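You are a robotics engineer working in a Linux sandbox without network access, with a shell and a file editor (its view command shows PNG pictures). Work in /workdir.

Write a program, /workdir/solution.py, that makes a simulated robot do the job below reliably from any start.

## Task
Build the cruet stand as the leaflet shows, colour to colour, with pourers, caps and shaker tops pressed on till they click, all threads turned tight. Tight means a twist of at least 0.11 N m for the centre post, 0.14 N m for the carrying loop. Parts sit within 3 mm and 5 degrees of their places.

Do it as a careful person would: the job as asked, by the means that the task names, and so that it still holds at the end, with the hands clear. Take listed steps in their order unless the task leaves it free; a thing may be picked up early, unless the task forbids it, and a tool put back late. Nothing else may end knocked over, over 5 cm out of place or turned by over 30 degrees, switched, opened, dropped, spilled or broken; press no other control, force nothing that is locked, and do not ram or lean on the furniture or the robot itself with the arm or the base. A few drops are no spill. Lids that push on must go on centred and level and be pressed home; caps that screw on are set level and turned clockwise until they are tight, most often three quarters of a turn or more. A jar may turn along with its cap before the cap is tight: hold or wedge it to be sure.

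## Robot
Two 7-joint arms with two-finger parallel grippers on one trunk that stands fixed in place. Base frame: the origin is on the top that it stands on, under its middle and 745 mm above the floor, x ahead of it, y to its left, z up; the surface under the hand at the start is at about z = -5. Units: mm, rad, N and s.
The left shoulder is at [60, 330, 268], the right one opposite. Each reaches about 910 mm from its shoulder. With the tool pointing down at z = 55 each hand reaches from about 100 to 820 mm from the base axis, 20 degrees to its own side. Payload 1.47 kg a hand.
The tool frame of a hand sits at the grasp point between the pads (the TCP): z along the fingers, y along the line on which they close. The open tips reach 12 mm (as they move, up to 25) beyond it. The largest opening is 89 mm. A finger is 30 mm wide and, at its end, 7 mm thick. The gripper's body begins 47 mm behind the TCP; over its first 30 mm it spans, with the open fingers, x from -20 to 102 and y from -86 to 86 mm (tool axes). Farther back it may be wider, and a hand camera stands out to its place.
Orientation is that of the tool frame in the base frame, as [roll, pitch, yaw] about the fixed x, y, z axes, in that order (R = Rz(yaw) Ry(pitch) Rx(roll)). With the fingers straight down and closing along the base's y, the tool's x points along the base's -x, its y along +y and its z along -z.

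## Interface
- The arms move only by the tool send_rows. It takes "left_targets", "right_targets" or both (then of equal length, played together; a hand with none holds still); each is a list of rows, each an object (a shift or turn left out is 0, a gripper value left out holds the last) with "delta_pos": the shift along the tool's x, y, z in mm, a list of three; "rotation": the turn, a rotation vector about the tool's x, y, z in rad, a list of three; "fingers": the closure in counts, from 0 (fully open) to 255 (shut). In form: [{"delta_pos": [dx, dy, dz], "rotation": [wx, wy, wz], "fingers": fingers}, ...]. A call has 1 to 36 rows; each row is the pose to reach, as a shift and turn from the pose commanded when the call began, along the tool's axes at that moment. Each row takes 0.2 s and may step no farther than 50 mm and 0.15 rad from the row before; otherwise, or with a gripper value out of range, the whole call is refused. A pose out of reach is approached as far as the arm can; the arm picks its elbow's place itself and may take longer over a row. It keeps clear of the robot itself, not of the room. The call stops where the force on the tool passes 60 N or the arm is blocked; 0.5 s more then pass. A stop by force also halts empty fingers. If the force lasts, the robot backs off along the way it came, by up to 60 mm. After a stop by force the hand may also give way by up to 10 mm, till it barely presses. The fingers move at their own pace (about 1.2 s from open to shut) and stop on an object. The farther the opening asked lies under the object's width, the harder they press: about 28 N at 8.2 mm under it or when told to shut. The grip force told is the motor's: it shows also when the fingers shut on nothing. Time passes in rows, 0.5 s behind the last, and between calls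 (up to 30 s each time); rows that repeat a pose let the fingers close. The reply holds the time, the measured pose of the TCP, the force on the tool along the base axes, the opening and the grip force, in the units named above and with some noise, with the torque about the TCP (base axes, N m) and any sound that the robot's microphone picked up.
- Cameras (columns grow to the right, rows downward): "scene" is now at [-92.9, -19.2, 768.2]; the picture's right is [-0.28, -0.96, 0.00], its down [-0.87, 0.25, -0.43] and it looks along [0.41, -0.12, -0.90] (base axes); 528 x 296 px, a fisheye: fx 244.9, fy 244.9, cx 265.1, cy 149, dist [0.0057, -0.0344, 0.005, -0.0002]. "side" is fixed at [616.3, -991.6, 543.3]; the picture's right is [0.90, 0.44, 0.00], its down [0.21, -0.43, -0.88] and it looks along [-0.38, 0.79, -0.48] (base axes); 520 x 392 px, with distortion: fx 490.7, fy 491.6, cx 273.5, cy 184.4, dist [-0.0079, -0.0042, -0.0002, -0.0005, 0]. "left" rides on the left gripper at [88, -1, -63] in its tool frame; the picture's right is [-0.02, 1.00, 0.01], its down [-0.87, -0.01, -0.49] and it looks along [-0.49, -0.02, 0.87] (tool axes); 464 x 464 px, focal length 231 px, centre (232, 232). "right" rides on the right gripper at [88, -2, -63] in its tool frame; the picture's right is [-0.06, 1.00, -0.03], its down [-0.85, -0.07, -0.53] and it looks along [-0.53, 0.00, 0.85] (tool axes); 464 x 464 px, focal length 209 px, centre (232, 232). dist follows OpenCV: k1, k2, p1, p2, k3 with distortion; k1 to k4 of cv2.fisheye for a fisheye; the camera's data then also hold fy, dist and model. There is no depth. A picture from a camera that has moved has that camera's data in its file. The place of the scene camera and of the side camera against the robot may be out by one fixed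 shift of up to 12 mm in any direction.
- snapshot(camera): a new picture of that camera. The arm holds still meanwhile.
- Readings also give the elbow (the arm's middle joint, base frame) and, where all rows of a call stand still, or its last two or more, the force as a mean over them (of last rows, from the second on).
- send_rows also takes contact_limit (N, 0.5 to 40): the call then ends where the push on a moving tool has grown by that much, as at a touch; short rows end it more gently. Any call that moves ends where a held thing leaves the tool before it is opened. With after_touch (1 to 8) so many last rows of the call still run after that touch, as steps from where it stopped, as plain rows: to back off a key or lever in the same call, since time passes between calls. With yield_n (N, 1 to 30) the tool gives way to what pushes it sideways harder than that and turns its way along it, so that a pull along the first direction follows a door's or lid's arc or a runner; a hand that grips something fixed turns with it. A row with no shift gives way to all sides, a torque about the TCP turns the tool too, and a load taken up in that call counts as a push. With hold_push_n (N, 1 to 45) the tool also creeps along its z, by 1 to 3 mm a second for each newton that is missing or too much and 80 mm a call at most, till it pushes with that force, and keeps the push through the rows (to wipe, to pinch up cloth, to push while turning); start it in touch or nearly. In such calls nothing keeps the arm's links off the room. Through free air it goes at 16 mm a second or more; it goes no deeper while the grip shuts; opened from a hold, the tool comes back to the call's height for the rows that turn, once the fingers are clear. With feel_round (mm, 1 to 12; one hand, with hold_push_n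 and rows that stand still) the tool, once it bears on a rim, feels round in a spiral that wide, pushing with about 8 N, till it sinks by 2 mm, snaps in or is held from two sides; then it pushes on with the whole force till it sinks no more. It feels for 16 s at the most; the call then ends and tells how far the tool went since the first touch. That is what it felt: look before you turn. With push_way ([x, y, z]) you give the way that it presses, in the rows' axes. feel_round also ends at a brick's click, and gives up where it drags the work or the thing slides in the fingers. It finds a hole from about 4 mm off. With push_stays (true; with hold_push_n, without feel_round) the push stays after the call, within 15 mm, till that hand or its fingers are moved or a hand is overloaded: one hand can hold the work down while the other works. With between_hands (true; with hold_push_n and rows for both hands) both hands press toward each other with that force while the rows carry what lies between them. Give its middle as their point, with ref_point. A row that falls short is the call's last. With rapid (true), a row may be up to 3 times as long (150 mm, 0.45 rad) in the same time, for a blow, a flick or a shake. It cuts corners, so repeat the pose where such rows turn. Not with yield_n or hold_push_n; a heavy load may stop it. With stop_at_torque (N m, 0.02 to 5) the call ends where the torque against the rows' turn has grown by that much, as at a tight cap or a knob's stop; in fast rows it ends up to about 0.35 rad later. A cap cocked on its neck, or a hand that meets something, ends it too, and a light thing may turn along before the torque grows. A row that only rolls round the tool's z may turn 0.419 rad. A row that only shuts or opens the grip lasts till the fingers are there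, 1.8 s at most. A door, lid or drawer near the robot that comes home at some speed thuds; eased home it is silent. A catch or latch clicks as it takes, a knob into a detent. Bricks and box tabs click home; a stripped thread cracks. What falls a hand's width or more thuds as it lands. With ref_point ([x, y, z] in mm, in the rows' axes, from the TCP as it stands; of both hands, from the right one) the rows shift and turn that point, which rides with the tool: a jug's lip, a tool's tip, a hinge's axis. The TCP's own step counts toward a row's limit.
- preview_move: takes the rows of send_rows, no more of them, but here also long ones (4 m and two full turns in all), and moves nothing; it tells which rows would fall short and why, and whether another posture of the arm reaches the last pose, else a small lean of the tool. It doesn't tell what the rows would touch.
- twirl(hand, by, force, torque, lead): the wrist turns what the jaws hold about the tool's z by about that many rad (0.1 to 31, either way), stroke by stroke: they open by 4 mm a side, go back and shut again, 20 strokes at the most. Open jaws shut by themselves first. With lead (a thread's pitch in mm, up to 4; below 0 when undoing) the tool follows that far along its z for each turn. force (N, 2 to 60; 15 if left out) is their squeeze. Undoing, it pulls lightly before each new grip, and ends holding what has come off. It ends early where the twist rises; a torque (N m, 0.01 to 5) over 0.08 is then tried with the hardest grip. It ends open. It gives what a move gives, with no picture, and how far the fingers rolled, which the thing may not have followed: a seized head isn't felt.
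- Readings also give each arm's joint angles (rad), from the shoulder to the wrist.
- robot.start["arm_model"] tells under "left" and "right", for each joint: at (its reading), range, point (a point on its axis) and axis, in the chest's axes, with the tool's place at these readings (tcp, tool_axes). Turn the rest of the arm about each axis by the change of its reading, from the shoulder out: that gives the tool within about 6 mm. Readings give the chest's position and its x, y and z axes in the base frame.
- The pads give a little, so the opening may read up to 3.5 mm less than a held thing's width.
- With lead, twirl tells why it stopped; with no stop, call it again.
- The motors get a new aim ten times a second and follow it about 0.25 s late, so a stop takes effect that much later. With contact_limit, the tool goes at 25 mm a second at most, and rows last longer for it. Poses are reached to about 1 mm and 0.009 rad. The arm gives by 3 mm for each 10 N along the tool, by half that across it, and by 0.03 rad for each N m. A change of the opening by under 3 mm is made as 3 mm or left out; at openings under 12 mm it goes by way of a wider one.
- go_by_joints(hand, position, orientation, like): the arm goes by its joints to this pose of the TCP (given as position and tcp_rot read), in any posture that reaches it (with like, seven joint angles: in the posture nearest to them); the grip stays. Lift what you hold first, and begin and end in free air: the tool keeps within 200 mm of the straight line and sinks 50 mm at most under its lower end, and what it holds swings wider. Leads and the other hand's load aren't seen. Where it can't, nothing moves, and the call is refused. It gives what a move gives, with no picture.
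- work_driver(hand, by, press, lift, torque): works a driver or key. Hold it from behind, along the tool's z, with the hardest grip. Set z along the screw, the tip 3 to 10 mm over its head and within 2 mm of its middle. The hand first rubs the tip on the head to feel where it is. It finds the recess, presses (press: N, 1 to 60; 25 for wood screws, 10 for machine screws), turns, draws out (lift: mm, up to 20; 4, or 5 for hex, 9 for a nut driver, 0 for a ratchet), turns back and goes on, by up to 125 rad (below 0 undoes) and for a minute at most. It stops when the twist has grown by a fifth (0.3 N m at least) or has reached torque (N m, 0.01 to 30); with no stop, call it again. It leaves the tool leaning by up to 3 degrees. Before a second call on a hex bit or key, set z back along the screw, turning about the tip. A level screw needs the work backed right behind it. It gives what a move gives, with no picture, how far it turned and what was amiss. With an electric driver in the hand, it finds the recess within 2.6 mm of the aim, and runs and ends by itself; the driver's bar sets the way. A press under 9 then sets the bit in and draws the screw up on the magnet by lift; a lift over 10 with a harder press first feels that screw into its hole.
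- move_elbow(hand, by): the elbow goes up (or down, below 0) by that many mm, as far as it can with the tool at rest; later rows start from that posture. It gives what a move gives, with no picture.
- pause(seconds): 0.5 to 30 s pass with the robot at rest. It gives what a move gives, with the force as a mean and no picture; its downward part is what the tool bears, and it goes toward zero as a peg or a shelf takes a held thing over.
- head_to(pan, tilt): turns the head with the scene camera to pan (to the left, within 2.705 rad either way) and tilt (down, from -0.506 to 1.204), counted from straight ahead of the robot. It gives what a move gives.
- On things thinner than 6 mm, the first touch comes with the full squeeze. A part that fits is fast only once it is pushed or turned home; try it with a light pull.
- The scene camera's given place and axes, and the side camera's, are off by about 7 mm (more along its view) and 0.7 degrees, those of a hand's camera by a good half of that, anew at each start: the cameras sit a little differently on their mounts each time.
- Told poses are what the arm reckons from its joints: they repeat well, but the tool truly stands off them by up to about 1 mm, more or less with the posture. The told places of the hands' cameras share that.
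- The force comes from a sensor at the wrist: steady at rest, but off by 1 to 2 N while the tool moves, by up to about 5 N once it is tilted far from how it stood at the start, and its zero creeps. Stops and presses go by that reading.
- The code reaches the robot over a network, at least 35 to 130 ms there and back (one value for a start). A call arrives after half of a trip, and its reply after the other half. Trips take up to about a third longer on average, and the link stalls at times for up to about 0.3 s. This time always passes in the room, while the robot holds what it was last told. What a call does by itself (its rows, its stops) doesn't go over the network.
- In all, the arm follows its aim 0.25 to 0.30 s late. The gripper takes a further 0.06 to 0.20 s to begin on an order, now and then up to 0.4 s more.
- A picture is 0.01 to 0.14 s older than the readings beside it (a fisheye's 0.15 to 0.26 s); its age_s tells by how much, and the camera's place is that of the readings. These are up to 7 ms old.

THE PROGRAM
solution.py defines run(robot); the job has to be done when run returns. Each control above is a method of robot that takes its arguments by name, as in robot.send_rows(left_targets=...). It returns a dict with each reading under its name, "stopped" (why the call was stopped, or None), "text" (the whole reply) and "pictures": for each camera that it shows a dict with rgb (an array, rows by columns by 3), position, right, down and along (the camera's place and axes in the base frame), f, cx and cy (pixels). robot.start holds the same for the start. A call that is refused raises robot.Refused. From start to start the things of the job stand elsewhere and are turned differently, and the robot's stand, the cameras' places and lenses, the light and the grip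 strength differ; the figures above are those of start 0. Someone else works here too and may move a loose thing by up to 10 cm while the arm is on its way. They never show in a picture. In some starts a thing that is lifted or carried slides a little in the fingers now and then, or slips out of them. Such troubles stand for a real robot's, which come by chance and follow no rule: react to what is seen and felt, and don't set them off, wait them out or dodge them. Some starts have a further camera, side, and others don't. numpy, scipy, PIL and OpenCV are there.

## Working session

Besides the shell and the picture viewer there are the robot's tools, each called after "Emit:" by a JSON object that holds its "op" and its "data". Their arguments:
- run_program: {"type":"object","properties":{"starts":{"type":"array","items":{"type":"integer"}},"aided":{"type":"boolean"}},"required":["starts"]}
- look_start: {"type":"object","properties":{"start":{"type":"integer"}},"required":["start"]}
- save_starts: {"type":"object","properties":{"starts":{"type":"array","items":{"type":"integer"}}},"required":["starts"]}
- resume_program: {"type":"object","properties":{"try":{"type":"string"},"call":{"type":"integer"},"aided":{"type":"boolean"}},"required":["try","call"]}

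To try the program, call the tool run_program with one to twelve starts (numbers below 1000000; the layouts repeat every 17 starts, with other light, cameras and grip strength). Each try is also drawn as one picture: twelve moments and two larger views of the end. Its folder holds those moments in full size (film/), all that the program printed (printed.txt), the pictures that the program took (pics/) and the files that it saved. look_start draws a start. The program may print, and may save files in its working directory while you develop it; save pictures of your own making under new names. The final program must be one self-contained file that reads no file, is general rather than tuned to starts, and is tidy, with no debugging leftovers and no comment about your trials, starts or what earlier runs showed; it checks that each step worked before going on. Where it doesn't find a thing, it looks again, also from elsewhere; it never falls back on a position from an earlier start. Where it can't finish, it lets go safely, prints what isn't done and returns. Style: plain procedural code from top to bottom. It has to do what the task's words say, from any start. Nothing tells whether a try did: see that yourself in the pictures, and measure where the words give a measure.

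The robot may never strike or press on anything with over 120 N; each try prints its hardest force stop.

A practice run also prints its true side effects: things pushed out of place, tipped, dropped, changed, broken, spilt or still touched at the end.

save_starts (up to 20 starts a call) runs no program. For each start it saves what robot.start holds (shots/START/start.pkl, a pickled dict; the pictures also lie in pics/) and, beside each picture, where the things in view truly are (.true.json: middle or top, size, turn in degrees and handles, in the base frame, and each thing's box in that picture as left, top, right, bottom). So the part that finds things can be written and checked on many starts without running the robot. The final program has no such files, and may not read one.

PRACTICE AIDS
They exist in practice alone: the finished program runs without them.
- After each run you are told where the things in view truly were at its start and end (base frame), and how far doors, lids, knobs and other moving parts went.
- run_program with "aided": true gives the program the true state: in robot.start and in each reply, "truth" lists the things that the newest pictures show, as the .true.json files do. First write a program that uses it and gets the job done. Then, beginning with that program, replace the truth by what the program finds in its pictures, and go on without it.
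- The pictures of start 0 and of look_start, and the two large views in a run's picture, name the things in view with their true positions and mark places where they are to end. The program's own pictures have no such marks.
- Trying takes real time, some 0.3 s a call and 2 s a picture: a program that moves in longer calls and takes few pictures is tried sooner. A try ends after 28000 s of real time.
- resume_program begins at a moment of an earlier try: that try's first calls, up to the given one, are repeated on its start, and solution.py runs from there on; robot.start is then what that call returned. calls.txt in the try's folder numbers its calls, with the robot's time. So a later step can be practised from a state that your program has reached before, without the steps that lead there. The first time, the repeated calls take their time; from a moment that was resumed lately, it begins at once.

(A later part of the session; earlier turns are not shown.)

```bash
cd /workdir/dev; cat p8_job.py p9_run.py
```

```text
# ---------------------------------------------------------------- the stand

# For each kind: the height of its seat over the wells' rims; and, over that seat, the height to which it is
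# carried, the one at which it meets a rim if it is off centre, and the most at which it rests once it is in.
SEATS = dict(post=(-4.6, 30, 12, 8), plate=(30.2, 124, 108, 9), sleeve=(41.2, 114, 97, 9), loop=(130.3, 26, 8.5, 7.5),
             cruet=(-4.6, 115, 38, 2.5), shaker=(-4.6, 115, 38, 2.5),
             pourer=(87.4, 28, 14, 7), cap=(107.4, 34, 19, 14), top=(66.5, 45, 7, 5.5))


def carrier_of(name):
    """The bottle on which a small part belongs."""
    return colour_of(name) + (' shaker' if kind_of(name) == 'top' else ' cruet')


def seat_of(name):
    kind, (p, R) = kind_of(name), W['base']
    height = p[2] + SEATS[kind][0]
    if kind in SMALL and carrier_of(name) in W['mounted']:
        bottle = W['parts'][carrier_of(name)]
        p = bottle['p'] + KINDS[kind_of(carrier_of(name))]['height'] * bottle['R'][:, 2]
    elif kind in BOTTLES + SMALL:
        p = p + R @ WELLS[colour_of(name)]
    return np.r_[p[:2], height]


def refit(name, p, R, views, reach, twist=0.0):
    """Finds an upright thing again near a pose, at the same height: (merit, p, R)."""
    kind = kind_of(name)
    axes = [turn(UP, yaw) @ R for yaw in np.arange(-twist, twist + 0.01, 0.04)]
    _, p, R = best_poses(name, grid(p + KINDS[kind]['middle'] * R[:, 2], reach, reach, 1.5).reshape(-1, 3), axes, views, 1)[0]
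    p, R, _ = fit(KINDS[kind]['shape'], p, R, views, [3, 3, 0.3, 1e-4, 1e-4, 0.1], 0.1 if name == 'base' else 1.0)
    return merit(name, p, R, views), p, R


def move_stand(before, after):
    """Lets the base and all that it bears follow one of its parts from one pose to another."""
    R = after[1] @ before[1].T
    shift = after[0] - R @ before[0]
    W['base'] = (R @ W['base'][0] + shift, R @ W['base'][1])
    for name in W['mounted']:
        W['parts'][name] = dict(p=R @ W['parts'][name]['p'] + shift, R=R @ W['parts'][name]['R'])


def plate_turn(R):
    """By how much the rings of a plate with these axes are turned off the wells."""
    return wrap(6 * (bearing(R[:, 0]) - bearing(W['base'][1][:, 0]))) / 6


def find_stand(views):
    """Corrects the stand's pose, and the plate's turn on it."""
    views = without(views, [b for name in W['mounted'] if name != 'plate' for b in part_blocks(name)])
    laden = any(kind_of(name) in BOTTLES for name in W['mounted'])
    if views and not laden:
        score, p, R = refit('base', *W['base'], views, 9, 0.4)
        if score < 0.4:
            _, rough_p, rough_R = find_base(views)
            score, p, R = max((score, p, R), refit('base', np.r_[rough_p[:2], p[2]], rough_R, views, 9, 0.2), key=lambda f: f[0])
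        log('base', score, p - W['base'][0], np.degrees(bearing(R[:, 0])))  # DEV
        if score > 0.25:
            move_stand(W['base'], (np.r_[p[:2], W['base'][0][2]], R))
    if 'plate' in W['mounted']:
        plate = W['parts']['plate']
        score, p, R = refit('plate', plate['p'], plate['R'], views, 6, 0.12 if laden else 0.52)
        if score < 0.3:
            score, p, R = max((score, p, R), refit('plate', plate['p'], plate['R'], views, 24, 0.4), key=lambda f: f[0])
        log('plate', score, p - W['base'][0], np.degrees(bearing(R[:, 0])))  # DEV
        if score > 0.25 and not laden:
            W['parts']['plate'] = dict(p=p, R=R)
        elif score > 0.25:
            # Bottles turn the plate toward the wells. Little of it shows between them, so beyond that only a plain shift counts.
            before = plate_turn(plate['R'])
            plate['R'] = turn(UP, np.clip(plate_turn(R), *sorted((0, before))) - before) @ plate['R']
            if max(np.hypot(*(p - plate['p'] + (R - plate['R']) @ at)[:2]) for at in WELLS.values()) > 2.5:
                move_stand((plate['p'], plate['R']), (np.r_[p[:2], plate['p'][2]], R))


def stack_of(name):
    """The mounted parts of a part's colour, from the bottle up."""
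    return [other for other in W['mounted'] if colour_of(other) == colour_of(name) and kind_of(other) in BOTTLES + SMALL]


def leaning(bottle, height, lean):
    """The point at a height over the wells' rims on the axis of a bottle that leans in its ring."""
    pivot = np.r_[seat_of(bottle)[:2], W['base'][0][2] + 22]
    return pivot + (height - 22) * lean[:, 2] + 14 * np.hypot(*lean[:2, 2]) * UP


def lean_of(bottle, views):
    """The turn by which a bottle, with what it bears, leans in its ring; None unless the views plainly show one."""
    names = stack_of(bottle)
    leans = [np.eye(3)] + [turn(heading(way), tilt) for tilt in (0.12, 0.18, 0.24, 0.3, 0.36) for way in np.arange(0, 6.28, 0.065 / tilt)]
    shifts, scores = grid([0, 0, 0], 3, 3, 1.5).reshape(-1, 3), []
    for lean in leans:
        middles = [leaning(bottle, SEATS[kind_of(name)][0] + KINDS[kind_of(name)]['middle'], lean) for name in names]
        scores.append(np.mean([match(kind_of(name), middle + shifts, lean, views) for name, middle in zip(names, middles)], 0).max())
    log('lean', bottle, scores[0], max(scores[1:]), leans[1 + np.argmax(scores[1:])][:, 2])  # DEV
    return leans[np.argmax(scores)] if max(scores) > max(scores[0] + 0.05, 0.24) else None


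def set_upright(hand, bottle, lean):
    """Takes a leaning bottle by its topmost part and turns it back."""
    upright = {name: W['parts'][name] for name in stack_of(bottle)}
    W['parts'].update({name: dict(p=leaning(bottle, SEATS[kind_of(name)][0], lean), R=lean) for name in upright})
    head = stack_of(bottle)[-1]
    goal = leaning(bottle, SEATS[kind_of(head)][0] + 1.5, np.eye(3))
    plan = plan_grip(head, hand, upright_goals(goal), 10)
    if np.isfinite(plan['cost']) and grasp(head, plan):
        hand = plan['hand']
        feel_to(hand, *tool_for(hand, goal, lean.T @ held_pose(hand)[1]), 6, 3.0)
        let_go(hand)
    W['parts'].update(upright)


def look_at_stand(hand, name):
    """Two views of a part's seat. They correct the stand's pose, and a bottle that leans there is set upright."""
    kind, stack = kind_of(name), stack_of(name)
    for tries_left in (2, 1, 0):
        target = np.r_[seat_of(name)[:2], W['base'][0][2] + min(SEATS[kind][0] + KINDS[kind]['middle'], 90)]
        in_line = [other for other in W['mounted'] if np.linalg.norm((seat_of(other) - target)[:2]) < 10]
        views = look_round(hand, target, 170 if kind in SMALL else 200, 2, in_line)
        find_stand(views)
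        lean = lean_of(stack[0], views) if stack and tries_left else None
        if lean is None:
            return views
        set_upright(hand, stack[0], lean)


def inspect(hand, name, least=0.25):
    """Tells whether a mounted part sits in its place. One that doesn't, at a second look either, no longer counts as mounted."""
    kind = kind_of(name)
    for eye in (hand, other_hand(hand)):
        views = look_at_stand(eye, name)
        _, p, R = refit(name, seat_of(name), turn(UP, bearing(W['parts'][name]['R'][:, 0])), views, 4.5, 1.6 * (name == 'loop'))
        p, R, _ = fit(KINDS[kind]['shape'], p, R, views, [3, 3, 3, 0.004, 0.004, 0.2])
        score, off = outline_merit(kind, p, R, views), p - seat_of(name)
        log('INSPECT', name, score, off, np.degrees(np.arccos(R[2, 2])), [v['n'] for v in views])  # DEV
        if score > least and np.hypot(*off[:2]) < 6.5 and abs(off[2]) < (7 if name in TWISTS else 3.6):
            W['parts'].update({other: dict(p=np.r_[p[:2], W['parts'][other]['p'][2]], R=np.eye(3)) for other in stack_of(name)})
            W['parts'][name] = dict(p=p, R=R)
            return True
    W['mounted'].remove(name)
    W['done'] = [other for other in W['done'] if other != name]
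    return False


# ---------------------------------------------------------------- setting, pressing and turning

# Where a part is tried in turn, in steps from its seat along the pads and across them.
POKES = [(0, 0), (-1, 0), (1, 0), (0, 1), (0, -1), (-2, 0), (2, 0), (-1, -1), (1, 1), (-1, 1), (1, -1),
         (0, 2), (0, -2), (-3, 0), (3, 0)]


def ring_offset(name):
    """How far the plate's ring stands off the well of a bottle."""
    plate, seat = W['parts']['plate'], seat_of(name)
    return min(((plate['p'] + plate['R'] @ at - seat) * [1, 1, 0] for at in WELLS.values()), key=np.linalg.norm)


def set_in(hand, p, R):
    """Lowers the held part onto its seat; where it meets a rim, it tries again a little to the side."""
    name = W['held'][hand]['name']
    _, rise, entry, rest = SEATS[kind_of(name)]
    at, axes = tool_for(hand, p, R)
    across = unit(axes[:, 1] * [1, 1, 0])
    lead_in, pokes = (ring_offset(name), POKES[:5] + POKES[:1]) if kind_of(name) in BOTTLES else (np.zeros(3), POKES)
    if name == 'loop':
        # It sinks onto its stud by so little that the stud's top is felt first, beside the hole.
        beside = at - 7 * unit(axes[:, 2] * [1, 1, 0] + 0.01 * np.cross(across, UP))
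        slide(hand, beside + (entry + 8) * UP, axes, step=12)
        rest, pokes = min(feel_to(hand, beside - 6 * UP, axes, 4, 3.0) - 6.55, entry + 5), POKES[:5] + POKES
        log('NOTE stud', round(rest + 0.55, 1))  # DEV
        slide(hand, beside + (max(rest, entry) + 6) * UP, axes, step=12)
    heights = []
    for x, y in pokes:
        aim = at + 2.2 * (x * np.cross(across, UP) + y * across)
        slide(hand, np.r_[(aim + lead_in)[:2], W['aim'][hand][0][2]], axes)
        if np.linalg.norm(lead_in) > 1 and feel_to(hand, aim + lead_in + 22 * UP, axes, 4, 4.0) < 2:
            feel_to(hand, aim + 12 * UP, axes, 4, 3.0)
        height = feel_to(hand, aim - 6 * UP, axes, 4, 3.0) - 6
        log('poke', x, y, height, lead_in)  # DEV
        if not holds(hand) or -5 < height < rest:
            return holds(hand)
        if not -5 < height < entry + 10:
            break
        heights.append(height)
        if len(heights) == 5 and name == 'loop':
            rest = max(rest, np.median(heights) - 1.2)
        # A bottle that rests equally high wherever it is tried has slid in the fingers.
        if len(heights) == 5 and kind_of(name) in BOTTLES and np.median(heights) - min(heights) < 0.8:
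            rest = 9
        slide(hand, np.r_[W['aim'][hand][0][:2], at[2] + max(height, entry) + 5], axes, step=12)
    slide(hand, np.r_[W['aim'][hand][0][:2], at[2] + max(height + 5, rise)], axes, step=12)
    return False


def reach_for(hands, name, at, R, cost, width):
    """Brings an empty hand to 35 mm before the best of some tool poses at a part. Gives the hand and that pose."""
    p = np.stack([at - 35 * R[:, :, 2], at], 1)
    cost = cost + gap_cost(*path_gaps(p, R, width, obstacles([name])))
    cost[path_gaps(p, R, width, part_blocks(name))[1] < 3] = np.inf
    for hand in hands:
        q, total = reach_cost(hand, p, R, cost, 48, joints(hand))
        for k in np.argsort(total)[:min(3, np.isfinite(total).sum())]:
            set_opening(hand, width)
            if park(other_hand(hand)) and travel(hand, q[k]):
                return hand, at[k], R[k]
    return None, None, None


def align_plate():
    """While the plate's rings stand off the wells, the finger tips go into a ring, over to its well, and spread there."""
    hand = nearer_hand(W['base'][0])
    for _ in range(3):
        plate = W['parts']['plate']
        angle, rings = plate_turn(plate['R']), np.array([plate['R'] @ at for at in WELLS.values()] * 2)
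        if abs(angle) < 0.035:
            return
        R = np.array([tool_axes(bearing(ring), tilt) for ring, tilt in zip(rings, np.repeat([-0.25, -0.4], 6))])
        tips = np.r_[plate['p'][:2], seat_of('plate')[2] - 5] + rings
        hand, at, R = reach_for((hand, other_hand(hand)), 'plate', tips - tip_reach(0) * R[:, :, 2], R, np.repeat([0, 2], 6), 0)
        if not hand:
            return
        if feel_to(hand, at, R, 4) < 2:
            # Under the loop the plate is stiff, and the arm gives a little.
            feel_to(hand, at + (60 * angle + 2 * np.sign(angle) * ('loop' in W['mounted'])) * R[:, 1], R, 8, 2.0)
            set_opening(hand, 24)
        draw_off(hand, 0, 35)
        look_at_stand(hand, 'plate')


# For each small part: the height at which the finger tips press it, and their opening as they come down.
PRESSES = dict(pourer=(20, 13), cap=(23, 0), top=(13, 0))


def push_home(hand, most, lowest):
    """Pushes down, harder and harder and giving way to the side, till a click is heard or the tool gets too low; then eases off."""
    idle = force(hand)
    for _ in range(24):
        push = force(hand) - idle
        if W['clicked'] or push[2] > most or tool_pose(hand)[0][2] < lowest:
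            break
        if slide(hand, W['aim'][hand][0] + np.clip(0.25 * push, -1.5, 1.5) * [1, 1, 0] - 2 * UP, step=4)['stopped']:
            break
    slide(hand, tool_pose(hand)[0], step=6)


def press_on(hand, name):
    """Presses a part home. Where the grip can't give enough force, the finger tips press on its middle."""
    if hand in W['held']:
        push_home(hand, 46, (tool_pose(hand)[0] + seat_of(name) - held_pose(hand)[0])[2] - 2.5)
        let_go(hand)
    if W['clicked']:
        return True
    height, width = PRESSES[kind_of(name)]
    tilts = np.repeat([0, -0.12, -0.25], 24)
    R = np.array([tool_axes(k * np.pi / 12, tilt) for k, tilt in enumerate(tilts)])
    at = seat_of(name) + height * UP - tip_reach(width) * R[:, :, 2] - 10 * (tilts < 0)[:, None] * R[:, :, 0]
    hand, at, R = reach_for((hand, other_hand(hand)), name, at, R, -12 * tilts, width)
    if not hand:
        return False
    if 0.5 < feel_to(hand, at - 5 * UP, R, 4, 3.0) < 20:
        log('press touch', tool_pose(hand)[0] - at)  # DEV
        set_opening(hand, 0)
        push_home(hand, 50, at[2] - 5)
    set_opening(hand, 1.7 * width)
    slide(hand, W['aim'][hand][0] + 55 * UP, R, step=15)
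    return W['clicked']


# For each thread: the twist that counts as tight (N m).
TWISTS = dict(post=0.11, loop=0.14)


def twist(hand, angle, step, push, **options):
    """Turns the tool clockwise about the upright, pushing down so that the base doesn't turn along. True if the torque stopped it."""
    down, count = -W['aim'][hand][1][2], max(int(np.ceil(angle / step)), 1)
    rows = [dict(rotation=(down * angle * (k + 1) / count).tolist()) for k in range(count)]
    reply = W['robot'].send_rows(**{hand + '_targets': rows}, hold_push_n=push, push_way=down.tolist(), **options)
    return 'torque' in (take_reply(hand, reply, None)['stopped'] or '')


def run_down(hand, name, width):
    """Spins a thread down from above, with a new grip after each half turn, till it binds."""
    q, (p, R) = joints(hand), tool_pose(hand)
    clockwise = np.sign(forward(hand, q)[3][0, 6] @ -UP)
    for _ in range(dict(post=11, loop=18)[name]):
        set_opening(hand, width)
        roll = (clockwise * q[6] + bearing(R[:, 0]) - bearing(tool_pose(hand)[1][:, 0]) + 2.8) % np.pi - 2.8
        axes = tool_axes(bearing(R[:, 0]) + clockwise * q[6] - roll)
        if not swing_to(hand, inverse(hand, p, axes, np.r_[q[:6], clockwise * roll], 5)[0][0]):
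            break
        set_opening(hand, 0)
        if opening(hand) < 2:
            break
        gripped_at = tool_pose(hand)[0]
        if twist(hand, min(2.6 - roll, np.pi), 0.16, 6, stop_at_torque=0.06):
            return True
        # A hand that is off the thread's axis is drawn toward that axis as it turns.
        p = p + np.clip((tool_pose(hand)[0] - gripped_at) / 2, -1.5, 1.5) * [1, 1, 0]
    return False


def tighten(hand, name, ahead):
    """Grips a part whose axis lies ahead of the TCP, and turns it on in small steps till it is well tight or the pads slip."""
    def felt():
        return W['reply'][hand + '_wrist_torque'][2] - ahead / 1000 * np.cross(tool_pose(hand)[1][:, 2], force(hand))[2]

    twists = [felt()]
    set_opening(hand, 0)
    for k in range(14 if opening(hand) > 2 else 0):
        twist(hand, 0.05, 0.025, 12 + k, ref_point=[0, 0, ahead])
        twists.append(felt())
        log('twist', twists[-1] - twists[0])  # DEV
        if np.mean(twists[-2:]) - twists[0] > TWISTS[name] + 0.08:
            return True
    return sum(felt_twist - twists[0] > TWISTS[name] + 0.04 for felt_twist in twists) > 3


def screw_on(hand, name):
    """Screws the post or the loop down and tight. The post is too thin above to take the last twist, so that is given low down."""
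    width, height = dict(post=(30, 108), loop=(53, 47))[name]
    part = W['parts'][name]
    if name == 'post' and hand in W['held'] and tool_pose(hand)[1][2, 2] < -0.999:
        del W['held'][hand]
    else:
        if hand in W['held']:
            let_go(hand)
            W['parts'][name] = part
        yaws = bearing(part['R'][:, 1]) + np.arange(0, 6.28, KINDS[name].get('period', np.pi / 4))
        R = np.array([tool_axes(yaw) for yaw in yaws])
        hand, at, R = reach_for((hand, other_hand(hand)), name, np.tile(part['p'] + height * UP, (len(R), 1)), R, 0 * yaws, width)
        if not hand:
            return False
        if feel_to(hand, at, R, 5) > 4:
            draw_off(hand, width, 70)
            return False
    tight = run_down(hand, name, width)
    set_opening(hand, width)
    tight = tight and (name == 'post' or tighten(hand, name, 0))
    draw_off(hand, width, 70)
    if tight and name == 'post':
        R = np.array([tool_axes(k * np.pi / 12, tilt) for tilt in (-0.62, -0.7) for k in range(24)])
        hand, at, R = reach_for((hand, other_hand(hand)), name, seat_of(name) + 22 * UP - 16 * R[:, :, 2], R, np.zeros(48), 32)
        if not hand:
            return False
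        tight = feel_to(hand, at, R, 5) < 4 and tighten(hand, name, 16)
        draw_off(hand, 32, 40)
    return tight
# ---------------------------------------------------------------- the job

def move_aside(hand, name, most):
    """Moves a part to a free spot. False if there is no grip for that which costs less than most."""
    for rest, count in ((0, 1), (1, 1), (0, 8), (1, 8))[:2 if np.isfinite(most) else 4]:
        for spare in spare_goals(name, rest, count, most):
            plan = plan_grip(name, hand, spare, 30, True)
            if plan['cost'] < most:
                if take(name, plan):
                    put_down(plan['hand'], spare)
                return True
    return False


def pick(name):
    """Measures a part and takes it; gives the hand. If it lies awkwardly, it is only moved, or else a part that hems it in."""
    known = name in W['parts'] and 'lost' not in W['parts'][name]
    hand = known and plan_to_seat(name, nearer_hand(middle_of(name)))['hand']
    if not (hand and measure(hand, name)):
        if not find_again(name):
            return None
        hand = nearer_hand(middle_of(name))
    plan = plan_to_seat(name, hand)
    if plan['cost'] > 10 + min(len(W['tried']), 4) and move_aside(hand, name, plan['cost'] - 4):
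        return None
    if np.isfinite(plan['cost']):
        return plan['hand'] if take(name, plan) else None
    loose = sorted((np.linalg.norm(middle_of(other) - middle_of(name)), other) for other in W['parts'] if other not in W['mounted'])
    for distance, other in loose[1:4]:
        if distance < 160 and measure(hand, other) and move_aside(hand, other, np.inf):
            break
    return None


def place(hand, name):
    """Sets the held part on its seat and keeps hold of it. If it sits badly in the hand or doesn't go there, it is laid down."""
    if not check_grip(hand):
        put_down(hand, [])
        return False
    goal = bring(hand, seat_goals(name), SEATS[kind_of(name)][1])
    if goal and check_grip(hand) and set_in(hand, *goal):
        p, R = held_pose(hand)
        W['parts'][name] = dict(p=np.r_[seat_of(name)[:2], p[2]], R=R)
        W['mounted'].append(name)
        W['tried'].clear()
        return True
    if goal:
        slide(hand, W['aim'][hand][0] + 35 * UP, step=15)
    put_down(hand, sum(spare_goals(name, count=3), []) if holds(hand) else [], 60)
    if goal and stack_of(name):
        inspect(hand, stack_of(name)[-1])
    elif goal:
        look_at_stand(hand, name)
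    return False


def mount(name):
    """One try at a part: sets it in its place unless it is there, fastens it, and looks at the outcome."""
    kind, hand = kind_of(name), nearer_hand(W['base'][0])
    W['clicked'] = False
    if name not in W['mounted']:
        if 'plate' in W['mounted'] and W['mounted'][-1] in ('sleeve', 'loop'):
            align_plate()
        hand = pick(name)
        if not (hand and place(hand, name)):
            return
    fast = True
    if name in TWISTS:
        fast = screw_on(hand, name)
    elif kind in SMALL:
        fast = press_on(hand, name)
    elif hand in W['held']:
        let_go(hand)
    # A bare neck or spout looks a little like the part that goes on it, so without a click that has to show plainly.
    if inspect(hand, name, 0.37 if kind in SMALL and not fast else 0.25) and fast:
        W['done'].append(name)


def needed_for(name):
    """The parts that have to be done before a part can go on."""
    if kind_of(name) == 'cap':
        return [colour_of(name) + ' pourer']
    return [carrier_of(name)] if kind_of(name) in SMALL else PARTS[:min(PARTS.index(name), 4)]


def build():
    """Mounts all that is missing, step by step. A part that fails is tried again after the others of its step."""
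    for kinds in (('post',), ('plate',), ('sleeve',), ('loop',), BOTTLES, ('pourer',), ('cap',), ('top',)):
        for name in 2 * [name for name in PARTS if kind_of(name) in kinds]:
            for _ in range(6):
                if name not in W['done'] and all(other in W['done'] for other in needed_for(name)):
                    log('==', name, _)  # DEV
                    mount(name)
                if name not in W['parts']:
                    break


def run(robot):
    begin(robot)
    try:
        if survey():
            build()
            log('== review')  # DEV
            for stack in (stack_of(colour) for colour in COLOURS):
                if stack:
                    inspect(nearer_hand(seat_of(stack[-1])), stack[-1])
            build()
    except robot.Refused as refusal:
        print('The robot refused a move:', refusal)
    for hand in list(W['held']):
        put_down(hand, [])
    for hand in HANDS:
        park(hand)
    undone = [name for name in PARTS if name not in W['done']]
    print('Not done: ' + ', '.join(undone) if undone else 'The cruet stand is built.')
```

```bash
cd /workdir/dev; cat p3_eye.py p4_shape.py p6_survey.py
```

```text
# ---------------------------------------------------------------- pictures

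def camera(view):
    """The place and the axes of a view's camera, corrected by how it sits on its mount."""
    mount = W['mount'][view['hand']]
    return view['place'] + view['axes'] @ mount[:3], view['axes'] @ Rot.from_rotvec(mount[3:]).as_matrix()


def project(view, X):
    eye, axes = camera(view)
    d = (X - eye) @ axes
    return d[..., :2] / np.maximum(d[..., 2:], 1.0) * view['f'] + view['centre']


def sample(image, pixels):
    """The image's values at the pixels; 0 outside of it."""
    flat = pixels.reshape(-1, 2).astype(np.float32)
    rows = np.pad(flat, ((0, 1000 - len(flat) % 1000), (0, 0))).reshape(-1, 1000, 2)
    values = cv2.remap(image, np.clip(rows, -9, 9000), None, cv2.INTER_LINEAR)
    return values.reshape((-1,) + image.shape[2:])[:len(flat)].reshape(pixels.shape[:-1] + image.shape[2:])


BALL = unit(np.random.default_rng(0).normal(size=(100, 3)))


def cover(view, mask, balls):
    """Clears the mask where the hull of some balls (x, y, z, radius) stands in the picture."""
    eye, axes = camera(view)
    X = (balls[:, None, :3] + balls[:, None, 3:] * BALL).reshape(-1, 3)
    X = X[(X - eye) @ axes[:, 2] > 10]
    if len(X) > 2:
        cv2.fillConvexPoly(mask, cv2.convexHull(project(view, X).astype(np.int32)), 0)


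def edge_field(rgb):
    """The edges of a picture as vectors of twice their normal's angle, 1 long where an edge is plain."""
    level = 8 * (cv2.GaussianBlur(rgb.mean(2), (0, 0), 2)[..., None] + 20)
    gx, gy = cv2.Sobel(rgb, -1, 1, 0) / level, cv2.Sobel(rgb, -1, 0, 1) / level
    field = np.dstack([(gx * gx - gy * gy).mean(2), (2 * gx * gy).mean(2)])
    power = (gx * gx + gy * gy).mean(2)
    return cv2.GaussianBlur(field / (power[..., None] + 0.04 ** 2), (0, 0), 0.7)


def snap(hand):
    """A new view of a hand's camera. Its mask `clear` leaves out what the robot itself hides."""
    reply = W['robot'].snapshot(camera=hand)
    picture = reply['pictures'][hand]
    rgb = cv2.GaussianBlur(np.asarray(picture['rgb'], np.float32), (0, 0), 0.7)
    view = dict(hand=hand, place=np.array(picture['position'], float), f=picture['f'], rgb=rgb,
                axes=Rot.from_matrix(np.c_[picture['right'], picture['down'], picture['along']]).as_matrix(),
                centre=np.array([picture['cx'], picture['cy']]) - 0.5, clear=np.zeros(rgb.shape[:2], np.float32))
    view['clear'][4:-4, 4:-4] = 1
    (p, R), balls = tool_pose(hand), hand_balls(opening(hand))
    for group in (balls[:20], balls[20:40], balls[40:43], balls[43:46], balls[46:64]):
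        cover(view, view['clear'], np.c_[group[:, :3] @ R.T + p, 1.25 * group[:, 3] + 1])
    view['edges'] = edges = edge_field(rgb)
    straight = np.linalg.norm(cv2.GaussianBlur(edges, (0, 0), 6), axis=2)
    view['corners'] = cv2.GaussianBlur(np.linalg.norm(edges, axis=2), (0, 0), 6) - straight
    view['albedo'] = rgb / (2 * cv2.medianBlur(rgb.mean(2).astype(np.uint8), 101)[..., None].astype(np.float32) + 1)
    keep(view, picture, reply.get('truth'))  # DEV
    return view


# For each colour: its hue and how far that may stray (degrees), and the saturation at which it begins.
HUES = dict(blue=(220, 25, 0.3), orange=(22, 11, 0.4), green=(132, 25, 0.25), yellow=(46, 11, 0.4), red=(1, 12, 0.4))


def likeness(rgb, colour):
    """How well pixels (1 is white) match a colour, from 0 to 1."""
    hue, saturation, value = cv2.cvtColor(np.float32(rgb).reshape(1, -1, 3), cv2.COLOR_RGB2HSV)[0].T
    if colour == 'black':
        match = np.clip((0.5 - value) / 0.2, 0, 1) * np.clip((0.6 - saturation) / 0.25, 0, 1)
    else:
        middle, stray, least = HUES[colour]
        match = np.exp(-0.5 * (((hue - middle + 180) % 360 - 180) / stray) ** 2) * np.clip((saturation - least) / 0.2, 0, 1)
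    return match.reshape(np.shape(rgb)[:-1])


# ---------------------------------------------------------------- shapes

def solid(profile, at=(0, 0, 0), axis=UP):
    """A turned body. Its profile is a polygon of (radius, height), counterclockwise."""
    profile = np.array(profile, float)
    mask = np.zeros((int(4 * profile[:, 1].max()) + 9, int(4 * profile[:, 0].max()) + 5), np.uint8)
    cv2.fillPoly(mask, [np.round((profile + [0, 1]) * 64).astype(np.int32)], 1, shift=4)
    return dict(profile=profile, at=np.array(at, float), axis=np.array(axis, float), mask=cv2.erode(mask, np.ones((3, 3))) > 0)


def tube(inner, outer, height, **place):
    return solid([(inner, 0), (outer, 0), (outer, height), (inner, height)], **place)


def inside(shape, X):
    hit = np.zeros(X.shape[:-1], bool)
    for s in shape:
        d = X - s['at']
        z = d @ s['axis']
        r = np.sqrt(np.maximum((d * d).sum(-1) - z * z, 0))
        rows, columns = s['mask'].shape
        hit |= s['mask'][np.clip(np.round(4 * z + 4).astype(int), 0, rows - 1), np.minimum(np.round(4 * r).astype(int), columns - 1)]
    return hit


def contours(s, eye):
    """Points on the rims and on the sides of a turned body as seen from eye, with their tangents."""
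    a, profile = s['axis'], s['profile']
    height = (eye - s['at']) @ a
    u = eye - s['at'] - height * a + 1e-6
    distance, u = np.linalg.norm(u), unit(u)
    v = np.cross(a, u)
    sides = np.roll(profile, -1, 0) - profile
    normals = unit(np.c_[sides[:, 1], -sides[:, 0]])
    points, tangents = [], []
    for i, ((r, z), (dr, dz)) in enumerate(zip(profile, sides)):
        angle = (np.arange(int(2 * r)) + 0.5) * 2 * np.pi / max(int(2 * r), 1)
        faces = [(distance * np.cos(angle) - r) * n[0] + (height - z) * n[1] > 0 for n in (normals[i - 1], normals[i])]
        angle = angle[(faces[0] != faces[1]) | (faces[0] & (normals[i - 1] @ normals[i] < 0.5))]
        out = np.cos(angle)[:, None] * u + np.sin(angle)[:, None] * v
        points.append(r * out + z * a)
        tangents.append(np.cross(a, out))
        cosine = (r + (height - z) * dr / dz) / distance if dz and r else 1
        for sign in (-1, 1) if abs(cosine) < 1 else ():
            out = cosine * u + sign * np.sqrt(1 - cosine ** 2) * v
            count = int(np.hypot(dr, dz) / 3 + 0.5)
            t = (np.arange(count)[:, None] + 0.5) / max(count, 1)
            points.append((r + t * dr) * out + (z + t * dz) * a)
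            tangents.append(np.tile(unit(dr * out + dz * a), (count, 1)))
    return np.vstack(points) + s['at'], np.vstack(tangents)


def outline(shape, eye):
    """The edges of a shape that show from eye: points, tangents, and which lie against the background."""
    X, T = (np.vstack(rows) for rows in zip(*(contours(s, eye) for s in shape)))
    ray, steps = unit(eye - X)[:, None], np.r_[1:12, 12:60:2, 60:150:5][:, None]
    shown = ~inside(shape, X[:, None] + ray * steps).any(1)
    X, T, ray = X[shown], T[shown], ray[shown]
    across = 0.8 * unit(np.cross(T, ray[:, 0]))
    behind = [inside(shape, Y[:, None] + ray * np.r_[-steps, [[0]], steps]).any(1) for Y in (X + across, X - across)]
    return X, T, behind[0] != behind[1]


def find_edges(view, image, X, T, reach):
    """For outline points: how a shift moves each across its edge, the way to that edge, and a weight."""
    across = unit(np.cross(T, camera(view)[0] - X))
    pixel = project(view, X)
    normal = unit(project(view, X + 0.1 * T) - pixel) @ [[0, 1], [-1, 0]]
    gain = ((project(view, X + 0.1 * across) - pixel) * normal).sum(1) * 10
    t = np.arange(-reach - 1, reach + 1.01, 0.25)
    values = sample(image, pixel[:, None] + normal[:, None] * t[:, None])
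    slope, t = np.linalg.norm(values[:, 6:] - values[:, :-6], axis=2), t[3:-3]
    peak = np.argmax(slope * np.exp(-0.5 * (t / reach) ** 2), 1)
    top = slope[np.arange(len(X)), peak]
    share = np.maximum(slope - 0.6 * top[:, None], 0) * (np.abs(t - t[peak, None]) < 1.3) + 1e-9
    weight = top ** 2 / (top ** 2 + 100) * (sample(view['clear'], pixel) > 0.99)
    return across * gain[:, None], (share * t).sum(1) / share.sum(1), weight


def fit(shape, p, R, views, spread, grey=1.0, mount_spread=1e-4, reaches=(4, 3, 2, 1.5, 1.5)):
    """Moves a shape till its outline lies on the edges in the views; also gives the share that does.

    spread tells how far it may shift along, and turn about, the base's axes. grey is the weight of
    brightness against colour. With mount_spread 1 the cameras' mounts are fitted along with it."""
    images = [view['rgb'] - (1 - grey) * view['rgb'].mean(2, keepdims=True) for view in views]
    stiffness = 0.25 / np.r_[spread, mount_spread * np.tile([4, 4, 5, 0.008, 0.008, 0.008], 2)] ** 2
    moved, share = np.r_[np.zeros(6), W['mount']['left'], W['mount']['right']] * (mount_spread == 1), 0.0
    for reach in reaches if views else ():
        rows, ways, weights, counts = [], [], [], []
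        for view, image in zip(views, images):
            eye = camera(view)[0]
            X, T, outer = outline(shape, (eye - p) @ R)
            X, T = X @ R.T + p, T @ R.T
            shift, way, weight = find_edges(view, image, X, T, reach)
            mount = np.hstack([shift @ view['axes'], np.cross(X - eye, shift) @ view['axes']])
            rows.append(np.hstack([shift, np.cross(X - p, shift)] + [mount * -(view['hand'] == hand) for hand in HANDS]))
            ways.append(way)
            weights.append(weight * np.where(outer, 1, 0.4))
            counts.append(outer & (weight > 0))
        J, way, weight, counted = np.vstack(rows), np.hstack(ways), np.hstack(weights), np.hstack(counts)
        step = np.zeros(18)
        for _ in range(6):
            trust = weight / (1 + ((way - J @ step) / (0.35 * reach)) ** 2)
            step = np.linalg.solve(J.T @ (J * trust[:, None]) + np.diag(stiffness), J.T @ (trust * way) - stiffness * moved)
        moved += step
        p, R, share = p + step[:3], Rot.from_rotvec(step[3:6]).as_matrix() @ R, trust[counted].sum() / (counted.sum() + 10)
        W['mount']['left'] += step[6:12]
        W['mount']['right'] += step[12:]
    return p, R, share


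# ---------------------------------------------------------------- what stands around

def ground_blocks():
    """The table and the board, with the board's nests, pegs and strips."""
    blocks = [board_block([-900, -900, -100], [900, 900, -BOARD_THICKNESS]), board_block([-132, -451, -20], [234, 451, 0]),
              board_block([62, 289, 0], [218, 301, 8]), board_block([115, 199, 0], [165, 211, 8])]
    blocks += [board_block([x, y, 0], [x, y, 9], 13) for x, y in ((-75, 255), (-75, 190), (-70, -270), (-70, -335))]
    return blocks + [board_block([x, y, 0], [x, y, 15], 5) for x, y in ((55, -145), (140, 265))]


def standing_blocks(but=()):
    """All that stands on the table or beside it, but for some parts."""
    held = [grip['name'] for grip in W['held'].values()]
    parts = [b for name in W['parts'] if name not in but and name not in held for b in part_blocks(name)]
    others = W['leaflet'] * ('leaflet' not in but) + W['cloth'] * ('cloth' not in but)
    return robot_blocks() + others + [block(W['base'][0] - 10 * UP, [0, 0, 10], 92)] + parts


def obstacles(but=()):
    if 'board' not in W:
        # Till the board is found, the wall on the left may be anywhere beyond the arm as it stood at first.
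        middles, radii = arm_balls(*forward('left', W['robot'].start['left_joint angles'])[2:])
        wall = block([0, max(650, (middles[0, :, 1] + radii).max() + 130), 0], [1500, 100, 1500])
        return robot_blocks() + [block([400, 0, 0], [600, 900, 170]), wall]
    walls = [board_block([-1500, 730, -800], [1500, 900, 1500]), block([-500, 0, 0], [120, 2000, 1500])]
    return ground_blocks() + standing_blocks(but) + foot_zones() + walls + W['unseen']


def held_balls(hand):
    if hand not in W['held']:
        return np.zeros((0, 4))
    grip = W['held'][hand]
    balls = part_balls(grip['name'])
    return np.c_[balls[:, :3] @ grip['R'].T + grip['p'], balls[:, 3]]


# ---------------------------------------------------------------- looking

CAMERA_AT, CAMERA_RAY = np.array([88.0, 0, -63]), np.array([-np.sin(0.35), 0, np.cos(0.35)])


def nearer_hand(X):
    return 'left' if X[1] > 0 else 'right'


def look(hand, target, distance, wish, but=()):
    """A view of a point from about a distance, or None. wish(way to the camera, tool axes) rates the poses."""
    if not park(other_hand(hand)):
        return None
    R = np.array([tool_axes(yaw, tilt) for tilt in (-0.75, -0.55, -0.35, -0.15, 0.1, 0.35, 0.7, 0.95, 1.15)
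                  for yaw in np.arange(12) * np.pi / 6] * 3)
    farther = np.repeat([1, 1.25, 1.6], len(R) // 3)
    way = -R @ CAMERA_RAY
    p = target + distance * farther[:, None] * way - R @ CAMERA_AT
    blocks = obstacles()
    gap = tool_gaps(p, R, np.vstack([hand_balls(89), held_balls(hand), [45, 0, -30, 30], [0, 0, -15, 25]]), blocks).min(1)
    sight = gaps(target + way[:, None] * np.linspace(25, distance, 14)[:, None], np.zeros(14), standing_blocks(but)).min(1)
    cost = wish(way, R) + 5 * (farther - 1) + 0.3 * np.clip(12 - sight, 0, 16) + np.where(gap > 18, 0, np.inf)
    for some in np.array_split(np.argsort(cost)[:np.isfinite(cost).sum()], [30, 100]):
        if len(some):
            q, strain = find_postures(hand, p[some, None], R[some, None], blocks, joints(hand))
            total = cost[some] + strain + 0.4 * np.abs(q - joints(hand)).max(1)
            for k in np.argsort(total)[:3]:
                if np.isfinite(total[k]) and travel(hand, q[k]):
                    set_opening(hand, opening(hand) if hand in W['held'] else 89)
                    return snap(hand)
    return None


def look_round(hand, target, distance, count, but=(), slant=0.6, views=()):
    """Adds views of a point, each from a new direction, slant off the vertical."""
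    views = list(views)
    for _ in range(count):
        had = [unit(camera(view)[0] - target) for view in views]
        view = look(hand, target, distance, lambda way, R: 8 * (np.arccos(way[:, 2].clip(0, 1)) - slant) ** 2
                    + sum(12 * np.maximum(way @ other - 0.6, 0) for other in had), but)
        views += [view] if view else []
    return views


# ---------------------------------------------------------------- the survey

def blend(X, views, cue):
    """The mean over the views of a cue (a function of a view's pixels) at each point."""
    total, weight = 0, 0.3
    for view in views:
        pixels = project(view, X)
        clear = sample(view['clear'], pixels)
        total, weight = total + clear * cue(sample(view['rgb'], pixels) / (2 * np.median(view['rgb'][::8, ::8]))), weight + clear
    return total / weight


def find_base(views):
    """The base's rough pose, from the colours of its wells: (score, p, R)."""
    X, best = grid([380, 0, 18], 400, 600, 4), (0, None, None)
    maps = {colour: blend(X, views, lambda rgb: likeness(rgb, colour)) for colour in HUES}
    spots = {colour: cv2.GaussianBlur(m, (0, 0), 3) - cv2.GaussianBlur(m, (0, 0), 9) for colour, m in maps.items()}
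    for yaw in np.arange(0, 6.28, 0.08):
        R = turn(UP, yaw)
        score = sum(np.sqrt(np.roll(spots[c], -np.round(R @ WELLS[c] / 4)[:2].astype(int), (0, 1)).clip(0)) for c in HUES)
        if score.max() > best[0]:
            best = (score.max(), X.reshape(-1, 3)[score.argmax()], R)
    return best


def fit_wells(p, R, views, reaches, rise=10):
    """Refines the base's pose along with the cameras' mounts. Gives the share of the wells' rims that fits the views."""
    p, R, share = fit(KINDS['base']['shape'], p, R, views, [20, 20, rise, 1e-4, 1e-4, 0.3], 0.1, 1, reaches)
    W['board'] = W['base'] = (p, R)
    log('calibrated', p, np.degrees(bearing(R[:, 0])), share, *[W['mount'][h] * [1, 1, 1, 200, 200, 200] for h in HANDS])  # DEV
    return share


def calibrate():
    """Finds the base, and from many views of it how each camera sits on its hand. Gives those views."""
    views, score = [], 0
    for roll in (1.5, 0.0, -1.5):
        for hand, inward in zip(HANDS, (-roll, roll)) if score < 2.4 else ():
            q = np.r_[W['park'][hand][:6], inward]
            if travel(hand, q) or park(other_hand(hand)) and travel(hand, q):
                views.append(snap(hand))
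                score, p, R = find_base(views)
    log('base', score, p)  # DEV
    if score < 1.8:
        return []
    fit_wells(p, R, views, (5, 4, 3, 2), 3)
    W['unseen'] = [board_block([-250, -700, 0], [400, 700, 150]), board_block([325, -350, 0], [600, 350, 265])]
    choose_parks(p[1])
    for hand in HANDS:
        ahead = bearing(p - W['arm'][hand]['point'][0])
        for yaw, tilt, distance in ((2.1, -0.35, 250), (0.5, -0.35, 250), (0.3, 0.95, 330), (-1.0, 0.35, 270), (-2.1, -0.35, 250)):
            wanted = tool_axes(ahead + yaw, tilt)
            view = look(hand, W['base'][0], distance, lambda way, R: 6 * (3 - (R * wanted).sum((1, 2))))
            views += [view] if view else []
    return views if fit_wells(*W['base'], views, (9, 7, 5, 3, 2, 1.5, 1.5)) > 0.3 else []


def find_leaflet(views):
    """The leaflet leans back behind the board: its sheet, its foot and its strut."""
    slope, foot = turn([0, 1, 0], -np.radians(60)), np.array([250, 0, BOARD_TOP - BOARD_THICKNESS])
    sheet = on_board(grid([70, 0, 0], 60, 480, 4) @ slope.T + foot)
    pale = blend(sheet, views, lambda rgb: rgb.min(-1) / (rgb.max(-1) + 0.01) * np.minimum(rgb.min(-1), 0.6)).mean(0)
    y = 4 * np.convolve(pale, np.ones(105), 'same').argmax() - 480
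    W['leaflet'] = [block(on_board(slope @ [155, y, -10] + foot), [155, 214, 13], 0, W['board'][1] @ slope),
                    board_block([256, y - 214, -8], [450, y + 214, 0]), board_block([380, y - 135, -8], [450, y + 135, 200])]
    log('leaflet', y)  # DEV


def find_cloth(views):
    """A crumpled cloth is a wide patch beside the board that is paler than the table. It is kept as a few cylinders."""
    places, total, weight = on_board(grid([50, -30, BOARD_TOP + 22], 330, 640, 4)), 0, 0.3
    beside = ground(places)[..., 2] < W['board'][0][2] + BOARD_TOP - 1
    W['cloth'] = []
    for view in without(views, standing_blocks()):
        rgb, clear = (sample(view[key], project(view, places)) for key in ('rgb', 'clear'))
        worth = clear * beside * np.minimum(400 ** 2 / ((places - camera(view)[0]) ** 2).sum(-1), 2)
        if (worth > 0.5).sum() > 300:
            red, green, _ = cv2.split(rgb / (np.median(rgb[worth > 0.5], 0) + 1))
            total, weight = total + worth * (red > 1.1 * np.maximum(green, 1)), weight + worth
    pale = cv2.medianBlur(np.uint8(beside & (total / weight > 0.55)), 7)
    depth = 4 * cv2.distanceTransform(np.pad(pale, 1), cv2.DIST_L2, 5)[1:-1, 1:-1]
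    labels = cv2.connectedComponents(np.uint8(depth > 14))[1]
    depth *= (labels == labels.flat[depth.argmax()]) & (depth.max() > 30)
    while depth.max() > 14:
        middle, radius = places.reshape(-1, 3)[depth.argmax()], depth.max()
        W['cloth'].append(block(ground(middle), [0, 0, min(30 + radius, 80)], radius))
        depth *= np.linalg.norm(places - middle, axis=2) + depth > radius + 20
    log('cloth', *[np.r_[((b['middle'] - W['board'][0]) @ W['board'][1])[:2], b['radius']].round() for b in W['cloth']])  # DEV


def free_places(places, but=()):
    places = places.reshape(-1, 3)
    for b in standing_blocks(but):
        places = places[block_distance(b, ground(places) + 10 * UP) > 4]
    return places


def search_between(name, places, views, count):
    """Searches for a part with all masked out that is known already.

    The sleeve's top, though, may show only against the leaflet, and a small part may lie under the cloth's rim."""
    but = ['cloth'] * (kind_of(name) in SMALL)
    return search(name, free_places(places, but), without(views, standing_blocks(but + ['leaflet'] * (name == 'sleeve'))), count)


def find_parts(places, views):
    """Looks for the parts over the places. The plain ones are taken first; what is found is no false match for the next."""
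    for least in (0.38, 0.1):
        for kind in ('plate', 'shaker', 'cruet', 'top', 'cap', 'loop', 'pourer', 'post', 'sleeve'):
            for name in (name for name in PARTS if kind_of(name) == kind and name not in W['parts']):
                found = search_between(name, places, views, 6 if kind in BOTTLES else 4)
                score, p, R = found[0]
                log('found', name, score, p, R[:, 2], [round(float(f[0]), 2) for f in found[1:]])  # DEV
                if score > least:
                    W['parts'][name] = dict(p=p, R=R)


def scan_table(slant=0.0):
    """Views of the whole table, from above or, with a slant, from its left or right."""
    views = []
    for x, y in ((150, -220), (170, -450), (-110, -470), (-150, -200), (-150, 200), (-110, 450), (150, 450), (150, 220)):
        target = on_board([x, y, BOARD_TOP])
        for hand in (nearer_hand(target), other_hand(nearer_hand(target))):
            view = look(hand, target, 290, lambda way, R: 20 * (1 - way @ unit([abs(slant) / 3, slant, 1])))
            if view:
                views.append(view)
                break
    return views


def table_places():
    return on_board(grid([40, -20, 0], 340, 640, 3.5))


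def survey():
    """Finds the base, what stands around, and the parts. False if there is no base to be seen."""
    views = calibrate() or calibrate()
    if not views:
        return False
    views += scan_table()
    fit_wells(*W['base'], views, (2, 1.5, 1.5))
    find_leaflet(views)
    find_cloth(views)
    if W['cloth']:
        middle = W['cloth'][0]['middle']
        views += look_round(nearer_hand(middle), middle, 330, 3, ['cloth'], 0.3)
        find_cloth(views)
    find_parts(table_places(), views[2:])
    W['unseen'] = []
    for hand in (other_hand(nearer_hand(W['base'][0])), nearer_hand(W['base'][0])):
        views += look_round(hand, W['base'][0], 140, 2)
    fit_wells(*W['base'], without(views, [b for name in W['parts'] for b in part_blocks(name)]), (3, 2, 1.5, 1.5))
    return True
```

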